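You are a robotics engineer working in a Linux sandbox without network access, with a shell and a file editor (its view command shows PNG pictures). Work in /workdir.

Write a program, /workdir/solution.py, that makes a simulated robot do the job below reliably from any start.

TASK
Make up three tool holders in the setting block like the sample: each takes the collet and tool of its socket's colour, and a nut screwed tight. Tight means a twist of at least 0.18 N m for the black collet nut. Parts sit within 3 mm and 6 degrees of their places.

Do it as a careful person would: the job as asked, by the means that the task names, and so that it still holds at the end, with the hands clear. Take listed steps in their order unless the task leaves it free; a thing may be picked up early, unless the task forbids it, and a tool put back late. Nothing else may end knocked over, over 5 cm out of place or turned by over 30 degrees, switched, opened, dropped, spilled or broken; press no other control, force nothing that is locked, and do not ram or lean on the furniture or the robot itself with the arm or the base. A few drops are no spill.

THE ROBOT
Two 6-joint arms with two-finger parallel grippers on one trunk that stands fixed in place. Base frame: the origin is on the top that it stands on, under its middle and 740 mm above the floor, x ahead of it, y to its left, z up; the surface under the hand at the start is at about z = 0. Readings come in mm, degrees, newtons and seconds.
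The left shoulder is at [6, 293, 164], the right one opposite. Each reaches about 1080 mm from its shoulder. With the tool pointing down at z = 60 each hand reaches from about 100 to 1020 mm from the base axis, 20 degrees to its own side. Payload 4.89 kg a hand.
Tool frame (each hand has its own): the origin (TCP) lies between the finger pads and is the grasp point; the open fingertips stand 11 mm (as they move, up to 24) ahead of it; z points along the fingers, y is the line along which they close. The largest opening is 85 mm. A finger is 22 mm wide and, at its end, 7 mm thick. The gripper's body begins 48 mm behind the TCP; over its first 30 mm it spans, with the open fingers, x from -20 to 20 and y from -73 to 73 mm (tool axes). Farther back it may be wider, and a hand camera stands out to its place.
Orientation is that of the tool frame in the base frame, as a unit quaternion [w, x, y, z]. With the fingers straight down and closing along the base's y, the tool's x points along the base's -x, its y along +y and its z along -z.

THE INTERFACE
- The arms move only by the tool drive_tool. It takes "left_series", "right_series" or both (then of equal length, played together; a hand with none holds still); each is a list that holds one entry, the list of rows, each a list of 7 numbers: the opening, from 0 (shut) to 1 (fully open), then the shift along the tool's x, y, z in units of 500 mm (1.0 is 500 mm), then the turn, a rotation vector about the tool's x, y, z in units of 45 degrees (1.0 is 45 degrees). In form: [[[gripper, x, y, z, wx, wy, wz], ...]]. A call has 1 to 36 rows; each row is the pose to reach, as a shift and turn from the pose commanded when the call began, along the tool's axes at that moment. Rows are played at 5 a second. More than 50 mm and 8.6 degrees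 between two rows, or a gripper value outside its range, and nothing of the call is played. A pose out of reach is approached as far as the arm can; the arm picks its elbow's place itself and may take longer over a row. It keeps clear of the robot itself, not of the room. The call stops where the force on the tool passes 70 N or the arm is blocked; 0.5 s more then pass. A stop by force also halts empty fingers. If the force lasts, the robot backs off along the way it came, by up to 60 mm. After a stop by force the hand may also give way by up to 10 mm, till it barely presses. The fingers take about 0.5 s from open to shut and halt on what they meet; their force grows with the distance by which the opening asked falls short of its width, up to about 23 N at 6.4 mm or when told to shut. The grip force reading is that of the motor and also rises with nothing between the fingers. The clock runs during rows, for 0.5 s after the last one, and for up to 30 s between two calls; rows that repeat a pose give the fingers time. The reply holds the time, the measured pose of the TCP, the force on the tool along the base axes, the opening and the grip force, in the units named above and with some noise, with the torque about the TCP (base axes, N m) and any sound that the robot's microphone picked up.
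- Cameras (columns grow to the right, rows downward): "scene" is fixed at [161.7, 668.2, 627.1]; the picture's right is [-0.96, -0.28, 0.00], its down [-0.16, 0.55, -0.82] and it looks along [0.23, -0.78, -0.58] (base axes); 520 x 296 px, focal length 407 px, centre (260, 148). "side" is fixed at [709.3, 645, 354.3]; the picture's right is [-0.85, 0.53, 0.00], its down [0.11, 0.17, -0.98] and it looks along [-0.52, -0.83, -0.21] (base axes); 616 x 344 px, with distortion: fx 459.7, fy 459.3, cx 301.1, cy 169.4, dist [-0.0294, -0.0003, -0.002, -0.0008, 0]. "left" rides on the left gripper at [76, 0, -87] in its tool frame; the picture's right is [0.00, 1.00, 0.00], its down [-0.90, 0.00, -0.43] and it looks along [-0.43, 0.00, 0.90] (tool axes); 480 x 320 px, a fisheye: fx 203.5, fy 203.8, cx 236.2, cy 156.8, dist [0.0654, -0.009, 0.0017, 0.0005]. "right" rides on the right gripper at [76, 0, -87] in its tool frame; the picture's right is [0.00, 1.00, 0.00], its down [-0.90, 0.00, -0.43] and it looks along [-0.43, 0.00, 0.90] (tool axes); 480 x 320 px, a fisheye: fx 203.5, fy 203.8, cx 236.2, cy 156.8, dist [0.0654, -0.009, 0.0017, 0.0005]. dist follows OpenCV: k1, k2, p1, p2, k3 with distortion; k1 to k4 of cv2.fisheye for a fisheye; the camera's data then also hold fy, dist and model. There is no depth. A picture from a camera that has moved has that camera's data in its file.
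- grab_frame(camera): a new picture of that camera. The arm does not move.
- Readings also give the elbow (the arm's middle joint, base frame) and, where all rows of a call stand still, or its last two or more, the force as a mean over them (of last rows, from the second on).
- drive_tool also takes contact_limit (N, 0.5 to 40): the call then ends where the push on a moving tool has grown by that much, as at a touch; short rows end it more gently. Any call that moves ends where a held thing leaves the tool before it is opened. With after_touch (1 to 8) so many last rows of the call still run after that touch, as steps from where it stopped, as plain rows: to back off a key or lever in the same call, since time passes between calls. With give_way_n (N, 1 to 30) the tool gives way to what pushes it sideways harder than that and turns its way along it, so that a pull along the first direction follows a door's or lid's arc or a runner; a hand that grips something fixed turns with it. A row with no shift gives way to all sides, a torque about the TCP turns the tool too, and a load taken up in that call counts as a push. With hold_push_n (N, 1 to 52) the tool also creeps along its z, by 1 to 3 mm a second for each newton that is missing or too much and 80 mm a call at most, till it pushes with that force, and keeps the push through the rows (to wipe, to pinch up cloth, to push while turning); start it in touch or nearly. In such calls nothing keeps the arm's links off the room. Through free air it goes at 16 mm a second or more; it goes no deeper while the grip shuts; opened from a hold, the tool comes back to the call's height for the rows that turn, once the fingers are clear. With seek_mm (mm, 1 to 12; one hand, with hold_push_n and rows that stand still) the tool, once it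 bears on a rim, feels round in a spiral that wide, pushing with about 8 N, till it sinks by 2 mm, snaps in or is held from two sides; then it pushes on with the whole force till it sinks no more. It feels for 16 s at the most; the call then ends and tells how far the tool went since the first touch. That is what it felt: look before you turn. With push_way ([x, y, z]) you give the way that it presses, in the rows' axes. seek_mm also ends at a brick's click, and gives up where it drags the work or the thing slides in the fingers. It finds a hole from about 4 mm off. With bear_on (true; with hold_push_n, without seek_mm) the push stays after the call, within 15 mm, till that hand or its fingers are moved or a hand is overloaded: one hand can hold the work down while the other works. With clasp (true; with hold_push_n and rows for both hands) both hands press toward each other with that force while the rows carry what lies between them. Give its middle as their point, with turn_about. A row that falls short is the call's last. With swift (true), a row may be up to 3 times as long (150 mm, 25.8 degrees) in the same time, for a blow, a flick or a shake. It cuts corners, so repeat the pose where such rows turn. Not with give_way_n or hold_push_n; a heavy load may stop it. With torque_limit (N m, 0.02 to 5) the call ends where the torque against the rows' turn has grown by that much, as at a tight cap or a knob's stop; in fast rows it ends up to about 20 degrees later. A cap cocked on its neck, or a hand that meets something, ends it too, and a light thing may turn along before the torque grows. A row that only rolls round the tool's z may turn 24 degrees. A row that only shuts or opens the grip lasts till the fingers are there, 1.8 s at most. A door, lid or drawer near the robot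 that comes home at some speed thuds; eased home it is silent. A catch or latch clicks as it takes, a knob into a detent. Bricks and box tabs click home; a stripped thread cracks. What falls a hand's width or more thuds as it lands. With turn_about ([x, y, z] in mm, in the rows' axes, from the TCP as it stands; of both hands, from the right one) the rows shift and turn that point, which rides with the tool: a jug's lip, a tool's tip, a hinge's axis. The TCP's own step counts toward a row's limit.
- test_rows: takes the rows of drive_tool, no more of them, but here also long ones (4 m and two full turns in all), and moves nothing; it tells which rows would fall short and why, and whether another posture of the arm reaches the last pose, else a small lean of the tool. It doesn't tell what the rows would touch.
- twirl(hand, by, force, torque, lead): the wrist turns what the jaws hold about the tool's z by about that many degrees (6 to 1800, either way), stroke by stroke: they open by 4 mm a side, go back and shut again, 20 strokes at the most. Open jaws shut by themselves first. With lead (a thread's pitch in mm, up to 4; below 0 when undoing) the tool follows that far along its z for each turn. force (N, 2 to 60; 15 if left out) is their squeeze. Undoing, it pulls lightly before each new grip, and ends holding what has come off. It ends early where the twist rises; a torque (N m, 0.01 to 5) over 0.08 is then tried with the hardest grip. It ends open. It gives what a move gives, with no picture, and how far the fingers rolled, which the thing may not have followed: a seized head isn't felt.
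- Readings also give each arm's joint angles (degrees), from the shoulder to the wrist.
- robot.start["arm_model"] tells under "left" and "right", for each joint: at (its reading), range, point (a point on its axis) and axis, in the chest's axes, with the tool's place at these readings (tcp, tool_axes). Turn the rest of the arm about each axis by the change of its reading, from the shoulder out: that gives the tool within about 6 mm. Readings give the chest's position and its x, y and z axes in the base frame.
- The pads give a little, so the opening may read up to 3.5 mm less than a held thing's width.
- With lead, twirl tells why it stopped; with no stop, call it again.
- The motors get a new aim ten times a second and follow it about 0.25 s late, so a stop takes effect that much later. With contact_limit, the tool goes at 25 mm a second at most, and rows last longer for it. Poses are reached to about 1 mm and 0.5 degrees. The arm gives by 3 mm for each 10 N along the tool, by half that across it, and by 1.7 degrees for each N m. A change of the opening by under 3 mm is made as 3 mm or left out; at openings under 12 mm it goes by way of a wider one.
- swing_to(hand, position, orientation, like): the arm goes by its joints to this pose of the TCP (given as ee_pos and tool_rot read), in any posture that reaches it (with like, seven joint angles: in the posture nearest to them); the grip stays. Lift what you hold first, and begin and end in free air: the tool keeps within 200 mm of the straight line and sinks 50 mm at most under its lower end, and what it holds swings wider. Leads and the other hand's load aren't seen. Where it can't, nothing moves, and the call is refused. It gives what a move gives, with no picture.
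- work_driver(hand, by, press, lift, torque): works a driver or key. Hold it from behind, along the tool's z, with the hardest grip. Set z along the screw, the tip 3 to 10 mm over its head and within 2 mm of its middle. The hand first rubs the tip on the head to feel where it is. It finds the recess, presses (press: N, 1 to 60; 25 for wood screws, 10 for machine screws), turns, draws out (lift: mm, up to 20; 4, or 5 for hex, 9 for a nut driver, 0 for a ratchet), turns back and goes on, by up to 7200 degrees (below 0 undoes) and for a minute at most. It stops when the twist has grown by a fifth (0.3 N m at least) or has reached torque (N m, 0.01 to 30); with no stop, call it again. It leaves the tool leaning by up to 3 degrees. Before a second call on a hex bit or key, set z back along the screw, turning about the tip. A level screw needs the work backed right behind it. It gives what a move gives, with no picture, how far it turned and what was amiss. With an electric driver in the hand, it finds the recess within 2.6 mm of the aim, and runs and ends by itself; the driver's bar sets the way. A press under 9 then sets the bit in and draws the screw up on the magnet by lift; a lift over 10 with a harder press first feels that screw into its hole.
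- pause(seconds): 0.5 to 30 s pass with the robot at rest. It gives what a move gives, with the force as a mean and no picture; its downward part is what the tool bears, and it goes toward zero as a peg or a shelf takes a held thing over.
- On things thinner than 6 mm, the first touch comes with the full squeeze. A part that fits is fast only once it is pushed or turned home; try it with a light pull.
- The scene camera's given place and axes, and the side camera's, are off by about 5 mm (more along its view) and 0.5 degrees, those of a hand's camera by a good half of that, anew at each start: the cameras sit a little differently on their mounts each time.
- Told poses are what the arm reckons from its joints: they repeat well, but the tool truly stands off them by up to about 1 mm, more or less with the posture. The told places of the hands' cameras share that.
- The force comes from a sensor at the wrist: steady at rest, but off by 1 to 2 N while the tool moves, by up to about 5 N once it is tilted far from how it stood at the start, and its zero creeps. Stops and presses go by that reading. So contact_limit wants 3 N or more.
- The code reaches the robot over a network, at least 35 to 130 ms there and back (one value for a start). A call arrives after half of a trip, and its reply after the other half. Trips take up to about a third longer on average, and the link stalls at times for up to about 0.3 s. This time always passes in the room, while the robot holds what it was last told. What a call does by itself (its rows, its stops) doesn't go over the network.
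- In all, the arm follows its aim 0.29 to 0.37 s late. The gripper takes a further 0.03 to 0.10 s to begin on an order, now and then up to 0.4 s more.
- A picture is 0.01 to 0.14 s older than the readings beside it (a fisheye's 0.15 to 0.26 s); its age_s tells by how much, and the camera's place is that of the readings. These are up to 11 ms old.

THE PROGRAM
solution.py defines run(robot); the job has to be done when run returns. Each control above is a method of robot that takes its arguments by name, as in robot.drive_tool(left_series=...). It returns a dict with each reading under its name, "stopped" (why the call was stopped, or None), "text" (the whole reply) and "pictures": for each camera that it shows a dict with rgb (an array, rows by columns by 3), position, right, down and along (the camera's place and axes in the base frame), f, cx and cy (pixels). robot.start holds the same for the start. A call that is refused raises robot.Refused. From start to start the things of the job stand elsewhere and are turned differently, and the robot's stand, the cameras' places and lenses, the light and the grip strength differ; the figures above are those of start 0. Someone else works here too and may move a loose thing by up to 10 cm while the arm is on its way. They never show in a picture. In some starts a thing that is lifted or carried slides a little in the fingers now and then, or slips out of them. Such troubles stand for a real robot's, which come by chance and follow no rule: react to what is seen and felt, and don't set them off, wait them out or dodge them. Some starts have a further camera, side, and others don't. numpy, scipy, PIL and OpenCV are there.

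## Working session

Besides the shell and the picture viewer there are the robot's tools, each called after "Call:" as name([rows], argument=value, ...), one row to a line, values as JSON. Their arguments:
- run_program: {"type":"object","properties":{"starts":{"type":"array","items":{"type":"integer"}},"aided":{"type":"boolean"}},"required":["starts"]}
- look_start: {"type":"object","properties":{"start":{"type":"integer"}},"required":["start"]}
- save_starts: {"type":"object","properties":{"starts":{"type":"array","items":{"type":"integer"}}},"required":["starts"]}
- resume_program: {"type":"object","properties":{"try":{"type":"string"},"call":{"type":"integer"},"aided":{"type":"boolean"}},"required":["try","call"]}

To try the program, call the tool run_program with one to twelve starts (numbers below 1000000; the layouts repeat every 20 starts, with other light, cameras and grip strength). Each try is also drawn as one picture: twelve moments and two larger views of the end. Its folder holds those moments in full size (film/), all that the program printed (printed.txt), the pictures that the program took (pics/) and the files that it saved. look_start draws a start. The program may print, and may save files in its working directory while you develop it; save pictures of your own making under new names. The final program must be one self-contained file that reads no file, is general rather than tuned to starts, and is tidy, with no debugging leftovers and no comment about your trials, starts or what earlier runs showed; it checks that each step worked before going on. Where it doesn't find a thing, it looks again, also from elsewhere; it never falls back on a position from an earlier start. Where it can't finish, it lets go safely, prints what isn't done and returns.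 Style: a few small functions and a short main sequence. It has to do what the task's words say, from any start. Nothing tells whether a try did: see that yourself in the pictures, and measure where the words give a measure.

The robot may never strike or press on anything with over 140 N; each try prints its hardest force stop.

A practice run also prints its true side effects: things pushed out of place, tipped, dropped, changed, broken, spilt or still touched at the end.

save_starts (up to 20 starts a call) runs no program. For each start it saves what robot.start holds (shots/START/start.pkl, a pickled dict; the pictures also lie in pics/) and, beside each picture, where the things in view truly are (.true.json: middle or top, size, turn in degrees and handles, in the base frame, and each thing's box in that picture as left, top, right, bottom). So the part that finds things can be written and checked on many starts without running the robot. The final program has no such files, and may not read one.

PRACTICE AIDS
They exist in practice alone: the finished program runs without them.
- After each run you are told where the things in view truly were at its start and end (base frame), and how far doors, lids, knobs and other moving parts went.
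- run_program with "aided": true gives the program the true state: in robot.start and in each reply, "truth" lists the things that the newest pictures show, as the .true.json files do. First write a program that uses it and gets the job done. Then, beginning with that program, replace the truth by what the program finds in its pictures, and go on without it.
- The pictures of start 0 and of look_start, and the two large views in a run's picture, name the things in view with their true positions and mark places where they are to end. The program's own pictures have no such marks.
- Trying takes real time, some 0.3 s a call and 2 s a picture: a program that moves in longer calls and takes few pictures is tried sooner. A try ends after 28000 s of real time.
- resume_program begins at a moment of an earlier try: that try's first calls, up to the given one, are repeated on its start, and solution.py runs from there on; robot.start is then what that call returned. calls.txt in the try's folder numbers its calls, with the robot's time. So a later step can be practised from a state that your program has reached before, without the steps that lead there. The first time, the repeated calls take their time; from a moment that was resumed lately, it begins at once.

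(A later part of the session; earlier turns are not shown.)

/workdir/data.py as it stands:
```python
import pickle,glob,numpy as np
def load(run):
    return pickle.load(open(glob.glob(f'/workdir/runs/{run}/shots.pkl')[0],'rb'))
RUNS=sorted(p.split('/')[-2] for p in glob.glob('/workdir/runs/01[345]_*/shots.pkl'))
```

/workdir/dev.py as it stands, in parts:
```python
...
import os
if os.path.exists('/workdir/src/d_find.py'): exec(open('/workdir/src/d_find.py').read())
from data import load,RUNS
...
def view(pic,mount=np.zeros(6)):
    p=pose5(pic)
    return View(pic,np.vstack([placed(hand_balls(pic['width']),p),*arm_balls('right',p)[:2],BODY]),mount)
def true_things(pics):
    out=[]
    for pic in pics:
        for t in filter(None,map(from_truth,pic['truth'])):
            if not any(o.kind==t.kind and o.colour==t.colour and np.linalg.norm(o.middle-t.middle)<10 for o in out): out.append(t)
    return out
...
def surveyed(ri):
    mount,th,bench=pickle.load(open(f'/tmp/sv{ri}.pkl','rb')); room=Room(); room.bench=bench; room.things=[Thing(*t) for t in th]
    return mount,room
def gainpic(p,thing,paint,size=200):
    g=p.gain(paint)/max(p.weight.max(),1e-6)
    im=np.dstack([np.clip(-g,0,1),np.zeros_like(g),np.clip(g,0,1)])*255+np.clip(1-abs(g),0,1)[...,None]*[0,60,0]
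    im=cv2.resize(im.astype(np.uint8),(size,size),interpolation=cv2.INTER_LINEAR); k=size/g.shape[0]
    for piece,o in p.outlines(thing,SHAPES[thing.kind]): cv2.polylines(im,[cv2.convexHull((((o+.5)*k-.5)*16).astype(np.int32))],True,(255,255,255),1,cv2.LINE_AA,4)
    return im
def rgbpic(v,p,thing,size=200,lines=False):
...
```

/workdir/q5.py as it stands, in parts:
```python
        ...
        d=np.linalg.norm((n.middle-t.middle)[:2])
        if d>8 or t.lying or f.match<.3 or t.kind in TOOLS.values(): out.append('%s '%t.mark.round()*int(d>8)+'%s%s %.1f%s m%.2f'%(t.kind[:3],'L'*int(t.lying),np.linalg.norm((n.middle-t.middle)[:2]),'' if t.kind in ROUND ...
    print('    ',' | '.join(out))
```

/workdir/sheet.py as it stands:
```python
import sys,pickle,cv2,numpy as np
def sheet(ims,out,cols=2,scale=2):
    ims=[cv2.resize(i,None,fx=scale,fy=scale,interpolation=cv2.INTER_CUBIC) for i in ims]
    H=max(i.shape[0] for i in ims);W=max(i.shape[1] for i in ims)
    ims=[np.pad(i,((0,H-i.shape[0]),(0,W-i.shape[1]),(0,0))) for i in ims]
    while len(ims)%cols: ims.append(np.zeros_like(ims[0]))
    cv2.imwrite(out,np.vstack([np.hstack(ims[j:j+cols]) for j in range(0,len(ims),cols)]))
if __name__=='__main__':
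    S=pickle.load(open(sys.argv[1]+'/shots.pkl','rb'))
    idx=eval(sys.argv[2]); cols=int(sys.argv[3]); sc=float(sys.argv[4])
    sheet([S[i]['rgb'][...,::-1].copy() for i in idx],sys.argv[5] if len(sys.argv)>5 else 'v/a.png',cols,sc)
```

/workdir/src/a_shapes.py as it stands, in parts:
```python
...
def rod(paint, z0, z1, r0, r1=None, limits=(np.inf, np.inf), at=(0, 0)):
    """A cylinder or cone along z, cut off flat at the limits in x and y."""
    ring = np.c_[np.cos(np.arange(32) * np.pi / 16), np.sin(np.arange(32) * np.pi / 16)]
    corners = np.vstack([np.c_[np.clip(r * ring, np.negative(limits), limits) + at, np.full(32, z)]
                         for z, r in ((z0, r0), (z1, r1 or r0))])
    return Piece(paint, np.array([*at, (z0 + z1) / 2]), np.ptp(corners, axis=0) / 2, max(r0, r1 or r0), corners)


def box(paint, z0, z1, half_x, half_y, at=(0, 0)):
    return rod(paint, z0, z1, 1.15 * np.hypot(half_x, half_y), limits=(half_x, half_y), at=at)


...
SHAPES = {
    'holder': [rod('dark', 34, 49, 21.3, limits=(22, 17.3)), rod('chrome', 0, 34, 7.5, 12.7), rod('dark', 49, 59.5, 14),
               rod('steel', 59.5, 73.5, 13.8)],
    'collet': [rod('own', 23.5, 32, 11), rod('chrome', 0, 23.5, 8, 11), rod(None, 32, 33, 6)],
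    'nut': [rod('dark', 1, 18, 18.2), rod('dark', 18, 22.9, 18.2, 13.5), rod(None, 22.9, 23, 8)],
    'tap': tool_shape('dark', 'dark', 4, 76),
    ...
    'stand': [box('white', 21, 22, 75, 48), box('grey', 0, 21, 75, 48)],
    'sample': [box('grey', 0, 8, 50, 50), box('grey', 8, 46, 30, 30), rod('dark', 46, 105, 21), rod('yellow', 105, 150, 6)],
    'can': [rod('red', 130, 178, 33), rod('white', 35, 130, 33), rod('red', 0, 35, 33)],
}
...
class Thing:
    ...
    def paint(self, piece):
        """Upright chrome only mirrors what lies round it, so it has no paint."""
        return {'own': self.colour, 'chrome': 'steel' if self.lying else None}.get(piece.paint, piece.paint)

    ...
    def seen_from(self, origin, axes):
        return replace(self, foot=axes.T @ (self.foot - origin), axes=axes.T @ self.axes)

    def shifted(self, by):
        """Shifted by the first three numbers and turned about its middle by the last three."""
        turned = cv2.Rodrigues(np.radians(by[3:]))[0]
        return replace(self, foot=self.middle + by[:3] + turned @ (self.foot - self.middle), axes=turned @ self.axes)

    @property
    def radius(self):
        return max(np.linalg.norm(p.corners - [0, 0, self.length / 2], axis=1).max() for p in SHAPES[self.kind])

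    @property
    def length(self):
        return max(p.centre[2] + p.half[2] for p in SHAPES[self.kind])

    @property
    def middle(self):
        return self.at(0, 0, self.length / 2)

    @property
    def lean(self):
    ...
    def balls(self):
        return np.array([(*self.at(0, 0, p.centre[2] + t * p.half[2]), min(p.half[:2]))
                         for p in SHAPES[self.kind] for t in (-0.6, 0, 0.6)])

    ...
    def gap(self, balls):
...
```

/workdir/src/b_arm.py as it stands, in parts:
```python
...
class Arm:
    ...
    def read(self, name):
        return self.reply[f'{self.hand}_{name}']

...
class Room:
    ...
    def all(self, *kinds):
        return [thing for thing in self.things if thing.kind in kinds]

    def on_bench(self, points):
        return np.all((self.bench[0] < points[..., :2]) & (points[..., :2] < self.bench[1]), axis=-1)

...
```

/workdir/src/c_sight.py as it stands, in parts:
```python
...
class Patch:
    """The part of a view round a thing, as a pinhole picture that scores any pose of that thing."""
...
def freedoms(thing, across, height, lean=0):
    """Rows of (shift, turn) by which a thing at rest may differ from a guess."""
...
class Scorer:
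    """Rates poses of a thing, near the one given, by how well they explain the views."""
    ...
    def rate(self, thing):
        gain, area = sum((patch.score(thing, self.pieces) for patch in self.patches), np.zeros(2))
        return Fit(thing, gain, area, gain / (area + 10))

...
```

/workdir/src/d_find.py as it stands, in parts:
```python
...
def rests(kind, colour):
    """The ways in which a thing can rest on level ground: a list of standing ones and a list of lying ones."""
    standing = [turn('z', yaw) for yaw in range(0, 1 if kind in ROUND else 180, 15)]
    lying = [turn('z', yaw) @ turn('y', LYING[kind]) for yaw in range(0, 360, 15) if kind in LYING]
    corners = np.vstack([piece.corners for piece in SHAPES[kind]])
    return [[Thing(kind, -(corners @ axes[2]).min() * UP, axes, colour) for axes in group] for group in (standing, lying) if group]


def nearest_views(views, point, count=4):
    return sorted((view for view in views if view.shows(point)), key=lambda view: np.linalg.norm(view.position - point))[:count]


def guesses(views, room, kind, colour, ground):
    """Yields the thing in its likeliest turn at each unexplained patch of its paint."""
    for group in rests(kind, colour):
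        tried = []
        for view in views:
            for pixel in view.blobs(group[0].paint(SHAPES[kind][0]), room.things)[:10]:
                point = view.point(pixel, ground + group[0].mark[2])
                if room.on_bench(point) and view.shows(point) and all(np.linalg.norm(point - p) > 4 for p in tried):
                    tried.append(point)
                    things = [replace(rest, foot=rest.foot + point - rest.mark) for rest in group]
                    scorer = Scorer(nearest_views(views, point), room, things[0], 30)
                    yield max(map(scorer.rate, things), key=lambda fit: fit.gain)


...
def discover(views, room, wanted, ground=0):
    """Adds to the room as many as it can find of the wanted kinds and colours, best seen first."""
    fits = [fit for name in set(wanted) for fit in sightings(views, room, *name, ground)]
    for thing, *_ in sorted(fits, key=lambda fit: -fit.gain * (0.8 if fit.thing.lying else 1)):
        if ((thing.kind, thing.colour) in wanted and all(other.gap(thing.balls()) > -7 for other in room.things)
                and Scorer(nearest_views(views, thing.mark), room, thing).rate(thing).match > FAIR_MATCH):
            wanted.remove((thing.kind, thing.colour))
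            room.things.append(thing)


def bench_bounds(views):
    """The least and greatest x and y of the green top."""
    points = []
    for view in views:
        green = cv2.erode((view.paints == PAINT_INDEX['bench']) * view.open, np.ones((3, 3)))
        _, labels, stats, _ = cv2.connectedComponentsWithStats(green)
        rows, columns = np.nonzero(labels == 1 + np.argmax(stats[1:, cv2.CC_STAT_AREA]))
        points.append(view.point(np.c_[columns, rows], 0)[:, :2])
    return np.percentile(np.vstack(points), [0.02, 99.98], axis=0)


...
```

View /workdir/v/a.png

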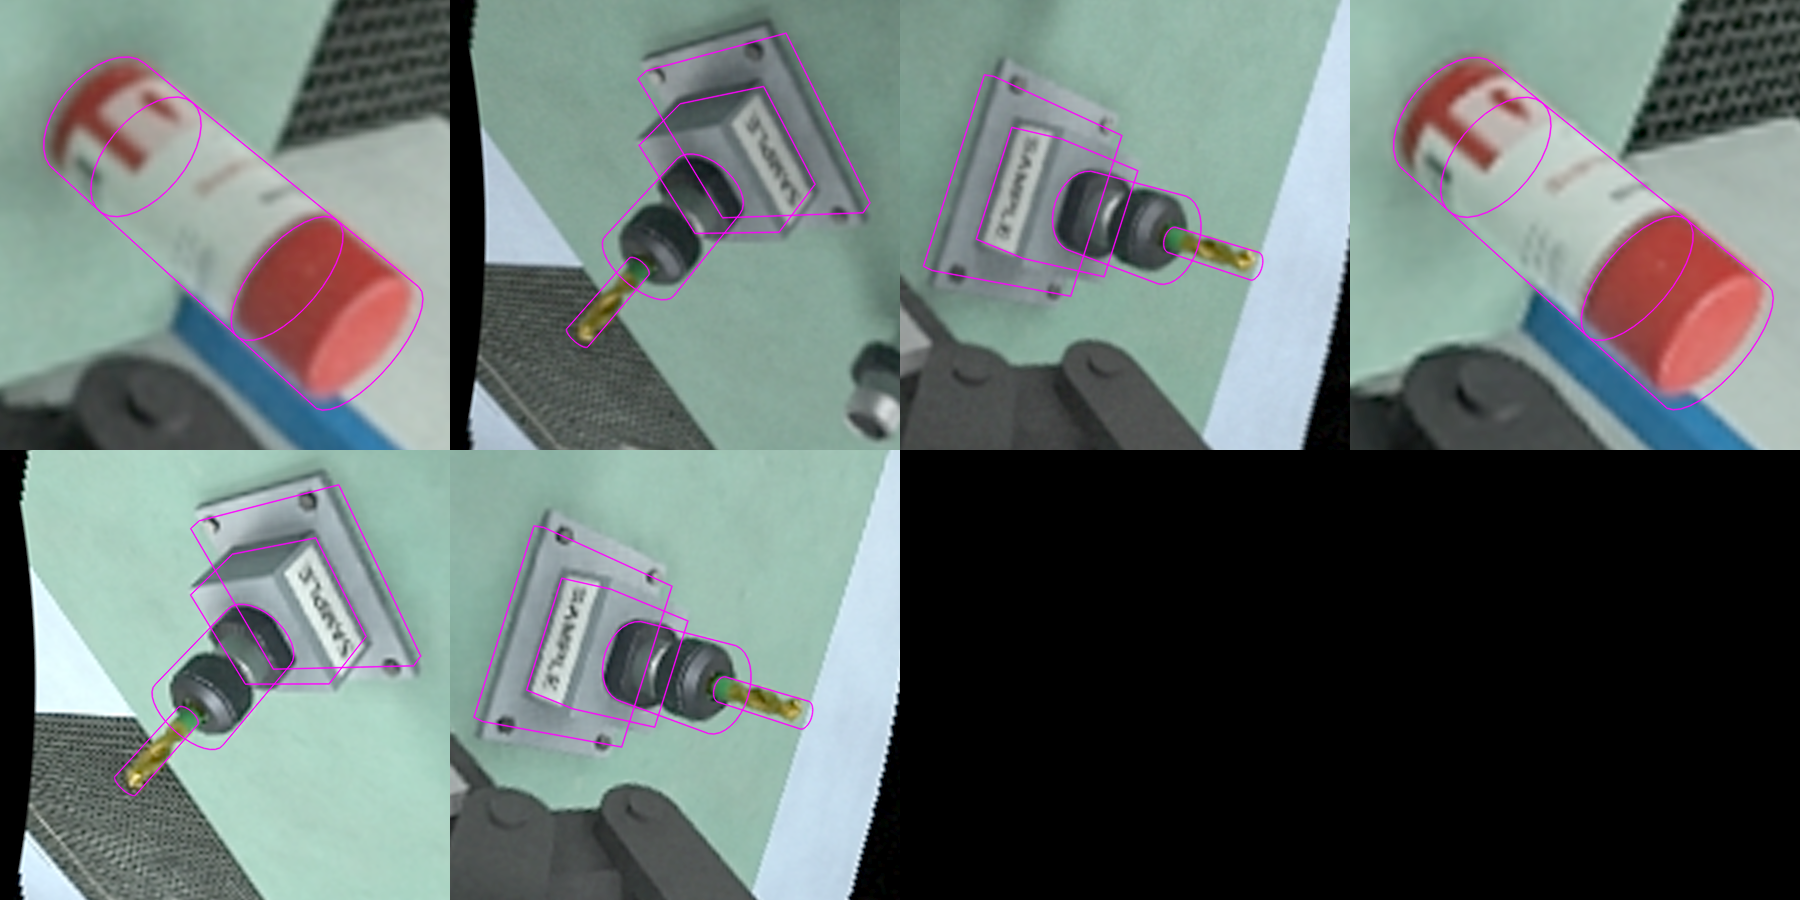

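```bash
cd /workdir; python - <<'E'
s=open('/workdir/src/a_shapes.py').read()
s=s.replace("[box('grey', 0, 8, 50, 50), box('grey', 8, 46, 30, 30), rod('dark', 46, 105, 21), rod('yellow', 105, 150, 6)]","[box('grey', 0, 8, 45, 56, at=(-9, 0)), box('grey', 8, 46, 31, 32), rod('dark', 46, 102, 20), rod('yellow', 102, 150, 5)]")
s=s.replace("rod('red', 130, 178, 33), rod('white', 35, 130, 33), rod('red', 0, 35, 33)","rod('red', 132, 178, 31), rod('white', 25, 132, 33), rod('red', 0, 25, 33)")
open('/workdir/src/a_shapes.py','w').write(s)
s=open('/workdir/src/d_find.py').read()
s=s.replace("else 180, 15)","else 360, 15)").replace("room.on_bench(point)","room.on_bench(point, 50)")
open('/workdir/src/d_find.py','w').write(s)
s=open('/workdir/src/b_arm.py').read()
s=s.replace('''points):
        return np.all((self.bench[0] < points[..., :2]) & (points[..., :2] < self.bench[1]), axis=-1)''','''points, margin=0):
        return np.all((self.bench[0] + margin < points[..., :2]) & (points[..., :2] < self.bench[1] - margin), axis=-1)''')
open('/workdir/src/b_arm.py','w').write(s)
E
cat > q14.py <<'E'
exec(open('dev.py').read())
ims=[]
for ri,sel in ((8,'nut'),(12,'nut'),(12,'collet')):
    S=load(RUNS[ri]); mount,room=surveyed(ri); V=[view(p,mount) for p in S[:9]]; T=true_things(S[:9])
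    if sel=='nut': f=[t for t in room.all('nut') if t.lying][0]; t=min(T,key=lambda t:np.linalg.norm(t.middle-f.middle)); room.things.remove(f)
    else: t=f=[t for t in T if t.kind=='collet' and t.foot[2]>3][0]; print(t.foot,t.colour,t.lean,[(o.kind,o.gap(t.balls()).round(1)) for o in room.things if o.gap(t.balls())<5])
    sc=Scorer(nearest_views(V,t.mark),room,t); a=sc.fit(t,freedoms(t,8,3)); print(sc.rate(f)[1:],a[1:],a.thing.foot-t.foot)
    for v in nearest_views(V,t.mark): p=Patch(v,room,t,10); ims+=[rgbpic(v,p,t,230),gainpic(p,f,t.paint(SHAPES[t.kind][0]),230)]
sheet(ims,'v/a.png',8,1)
E
python q14.py
```

```text
(np.float64(642.9566650390625), np.float64(1118.5556945800781), np.float64(0.5697163800837485)) (np.float64(527.2989959716797), np.float64(1029.4444732666016), np.float64(0.5072892391399878)) [ 0.20140655  1.06860956 -0.55667587]
(np.float64(707.5256652832031), np.float64(1461.111312866211), np.float64(0.48094638325138656)) (np.float64(560.2411575317383), np.float64(1362.4446411132812), np.float64(0.40820674346273766)) [ 0.92528759 -1.02412695  0.03246701]
[319.  -11.    8.5] blue 0.0 [('socket', np.float64(1.0)), ('tab', np.float64(-5.8))]
(np.float64(119.09236717224121), np.float64(418.88893127441406), np.float64(0.2776764763277206)) (np.float64(128.8411602973938), np.float64(388.6666946411133), np.float64(0.32318014529249517)) [ 0.66790145 -1.49410044  0.28762643]
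```

View /workdir/v/a.png

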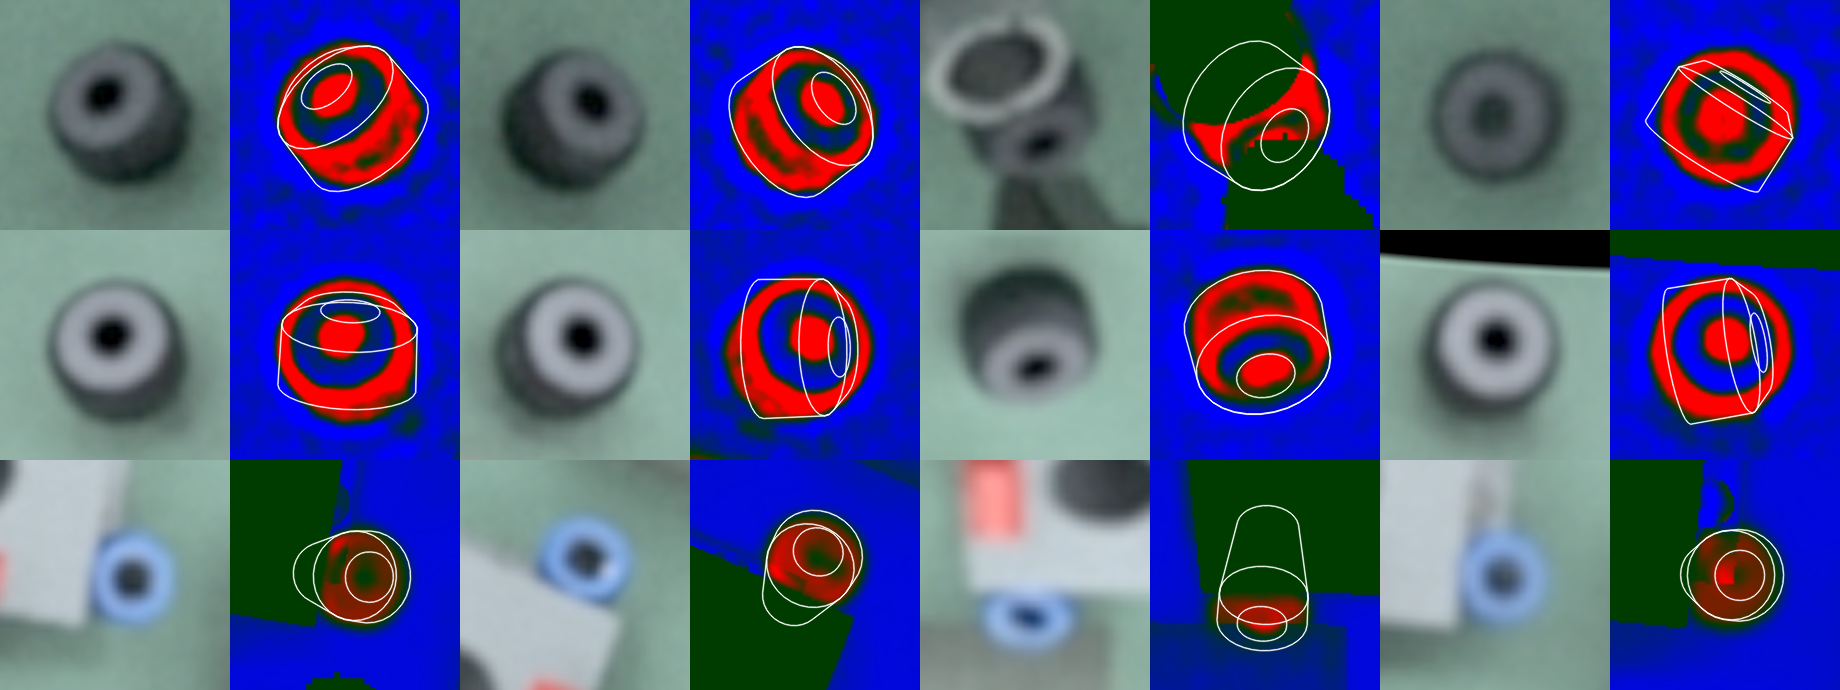

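```bash
cd /workdir; python - <<'E'
s=open('/workdir/src/a_shapes.py').read()
s=s.replace("rod('dark', 18, 22.9, 18.2, 13.5), rod(None, 22.9, 23, 8)]","rod('dark', 18, 22.8, 18.2, 13.5), rod('steel', 22.8, 22.9, 13.5),\n            rod('dark', 22.9, 23, 7)]")
open('/workdir/src/a_shapes.py','w').write(s)
s=open('/workdir/src/d_find.py').read()
a=s.index("    for thing, *_ in sorted(fits"); b=s.index("def bench_bounds")
s=s[:a]+'''    for thing, gain, *_ in sorted(fits, key=lambda fit: -fit.gain * (0.8 if fit.thing.lying else 1)):
        if thing.name in wanted and Scorer(nearest_views(views, thing.mark), room, thing).rate(thing).gain > 0.5 * gain:
            wanted.remove(thing.name)
            room.things.append(thing)


'''+s[b:]
open('/workdir/src/d_find.py','w').write(s)
s=open('/workdir/src/a_shapes.py').read()
s=s.replace('''    @property
    def radius(self):''','''    @property
    def name(self):
        return self.kind, self.colour

    @property
    def radius(self):''')
open('/workdir/src/a_shapes.py','w').write(s)
E
sed -i 's/ or t.kind in TOOLS.values(): out/: out/' q5.py
(python q5.py 'range(0,17,2)' > /tmp/o1 &  python q5.py 'range(1,17,2)' > /tmp/o2; wait); cat /tmp/o1 /tmp/o2 | sed 's/bench.*missing//' | paste - -
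```

```text
013_start5 64s  []	     rea 2.5 m0.29
014_start102 62s  []	     rea 2.1 m0.29
014_start104 55s  [('reamer', 'blue')]	     col 1.0 m0.28
015_start126 47s  []	     
015_start129 50s  []	     rea 2.3 m0.29
015_start131 45s  []	     col 1.8 m0.27
015_start133 44s  []	     [656. 363. 156.] can 8.0 m0.37 | col 1.9 m0.23 | rea 2.2 m0.25
015_start135 52s  []	     [127. 530.  42.] rea 877.8 m0.20
015_start138 53s  []	     [656. 412. 155.] can 9.2 m0.38
014_start101 57s  []	     [557. 565. 155.] can 283.1 m0.36
014_start103 60s  []	     [654. 365. 156.] can 8.2 m0.39
015_start121 55s  []	     [560. 569. 154.] can 287.9 m0.38
015_start127 48s  []	     
015_start130 44s  [('reamer', 'blue')]	     
015_start132 44s  []	     
015_start134 52s  []	     
015_start137 50s  []	     [654. 413. 155.] can 9.0 m0.41 | col 1.8 m0.29 | rea 1.1 m0.21
```

```bash
cd /workdir; (python q7.py 'range(0,17)' > /tmp/o1 &  python q12.py > /tmp/o2; wait); cat /tmp/o1; tail -n 7 /tmp/o2; grep -h -i "twirl" runs/013_start5/printed.txt runs/013_start5/log.txt 2>/dev/null | head -3 | cut -c1-700; ls runs/013_start5; grep -i twirl runs/013_start5/calls.txt | head -2 | cut -c1-400
```

```text
holder  52 mean [0.06 0.07 0.13 0.73] sd [0.31 0.41 2.35 0.05] max [ 0.8  1.3 13.1] minmatch 0.55
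collet  48 mean [0.2  0.09 0.   0.55] sd [0.44 0.33 0.   0.08] max [1.6 0.8 0. ] minmatch 0.41
tap     15 mean [-0.48  0.07  0.    1.04] sd [0.45 0.58 0.   0.1 ] max [1.2 0.9 0. ] minmatch 0.88
nut     45 mean [-0.18  0.04  0.    0.64] sd [0.39 0.4  0.   0.14] max [1.2 0.9 0. ] minmatch 0.43
reamer  15 mean [0.44 0.09 0.   0.4 ] sd [2.01 0.54 0.   0.29] max [6.  1.3 0. ] minmatch -0.17
drill   14 mean [-0.49  0.01  0.    0.49] sd [0.37 0.43 0.   0.05] max [1.1 0.8 0. ] minmatch 0.36
holderplaced 48 mean [-0.34 -0.17  0.02  3.11  0.42] sd [0.95 0.34 0.36 7.02 0.11] max [ 2.7  0.9  0.7 20. ] minmatch 0.23
colletplaced 45 mean [-1.06 -0.13  0.16  0.    0.48] sd [1.65 0.44 0.45 0.   0.07] max [6.7 1.  1.1 0. ] minmatch 0.29
tapplaced 15 mean [0.79 0.54 0.38 0.   0.6 ] sd [1.32 0.64 0.46 0.   0.13] max [3.1 1.6 1.1 0. ] minmatch 0.37
nutplaced 43 mean [-1.4  -0.43  0.07  0.    0.51] sd [1.   0.45 0.4  0.   0.1 ] max [4.2 1.3 0.7 0. ] minmatch 0.34
nuttight 3 mean [-0.33 -2.13  0.44  0.    0.48] sd [0.26 0.13 0.05 0.   0.03] max [0.7 2.3 0.5 0. ] minmatch 0.44
reamerplaced 15 mean [2.06 1.11 0.06 0.   0.43] sd [1.79 1.1  0.59 0.   0.2 ] max [4.1 2.7 1.2 0. ] minmatch 0.17
drillplaced 13 mean [-0.44  0.05 -0.07  0.    0.25] sd [1.01 0.42 0.38 0.   0.04] max [2.3 0.8 0.7 0. ] minmatch 0.19
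   twirl 121s 336.5 [ 3.006e+02 -2.017e+02  1.036e+02 -1.301e+02 -1.000e-01] fingers rolled: 1030.0 | strokes: 7
   twirl 108s 468.6 [ 300.2 -130.6  106.4 -120.5    0. ] fingers rolled: 1020.0 | strokes: 7
   twirl 72s 601.0 [ 3.007e+02 -5.820e+01  1.052e+02 -1.100e+02  3.000e-01] fingers rolled: 1010.0 | strokes: 7
calls.txt
film
film.png
pics
printed.txt
shots.pkl
solution.py
270 336.5 s twirl
333 468.6 s twirl
```

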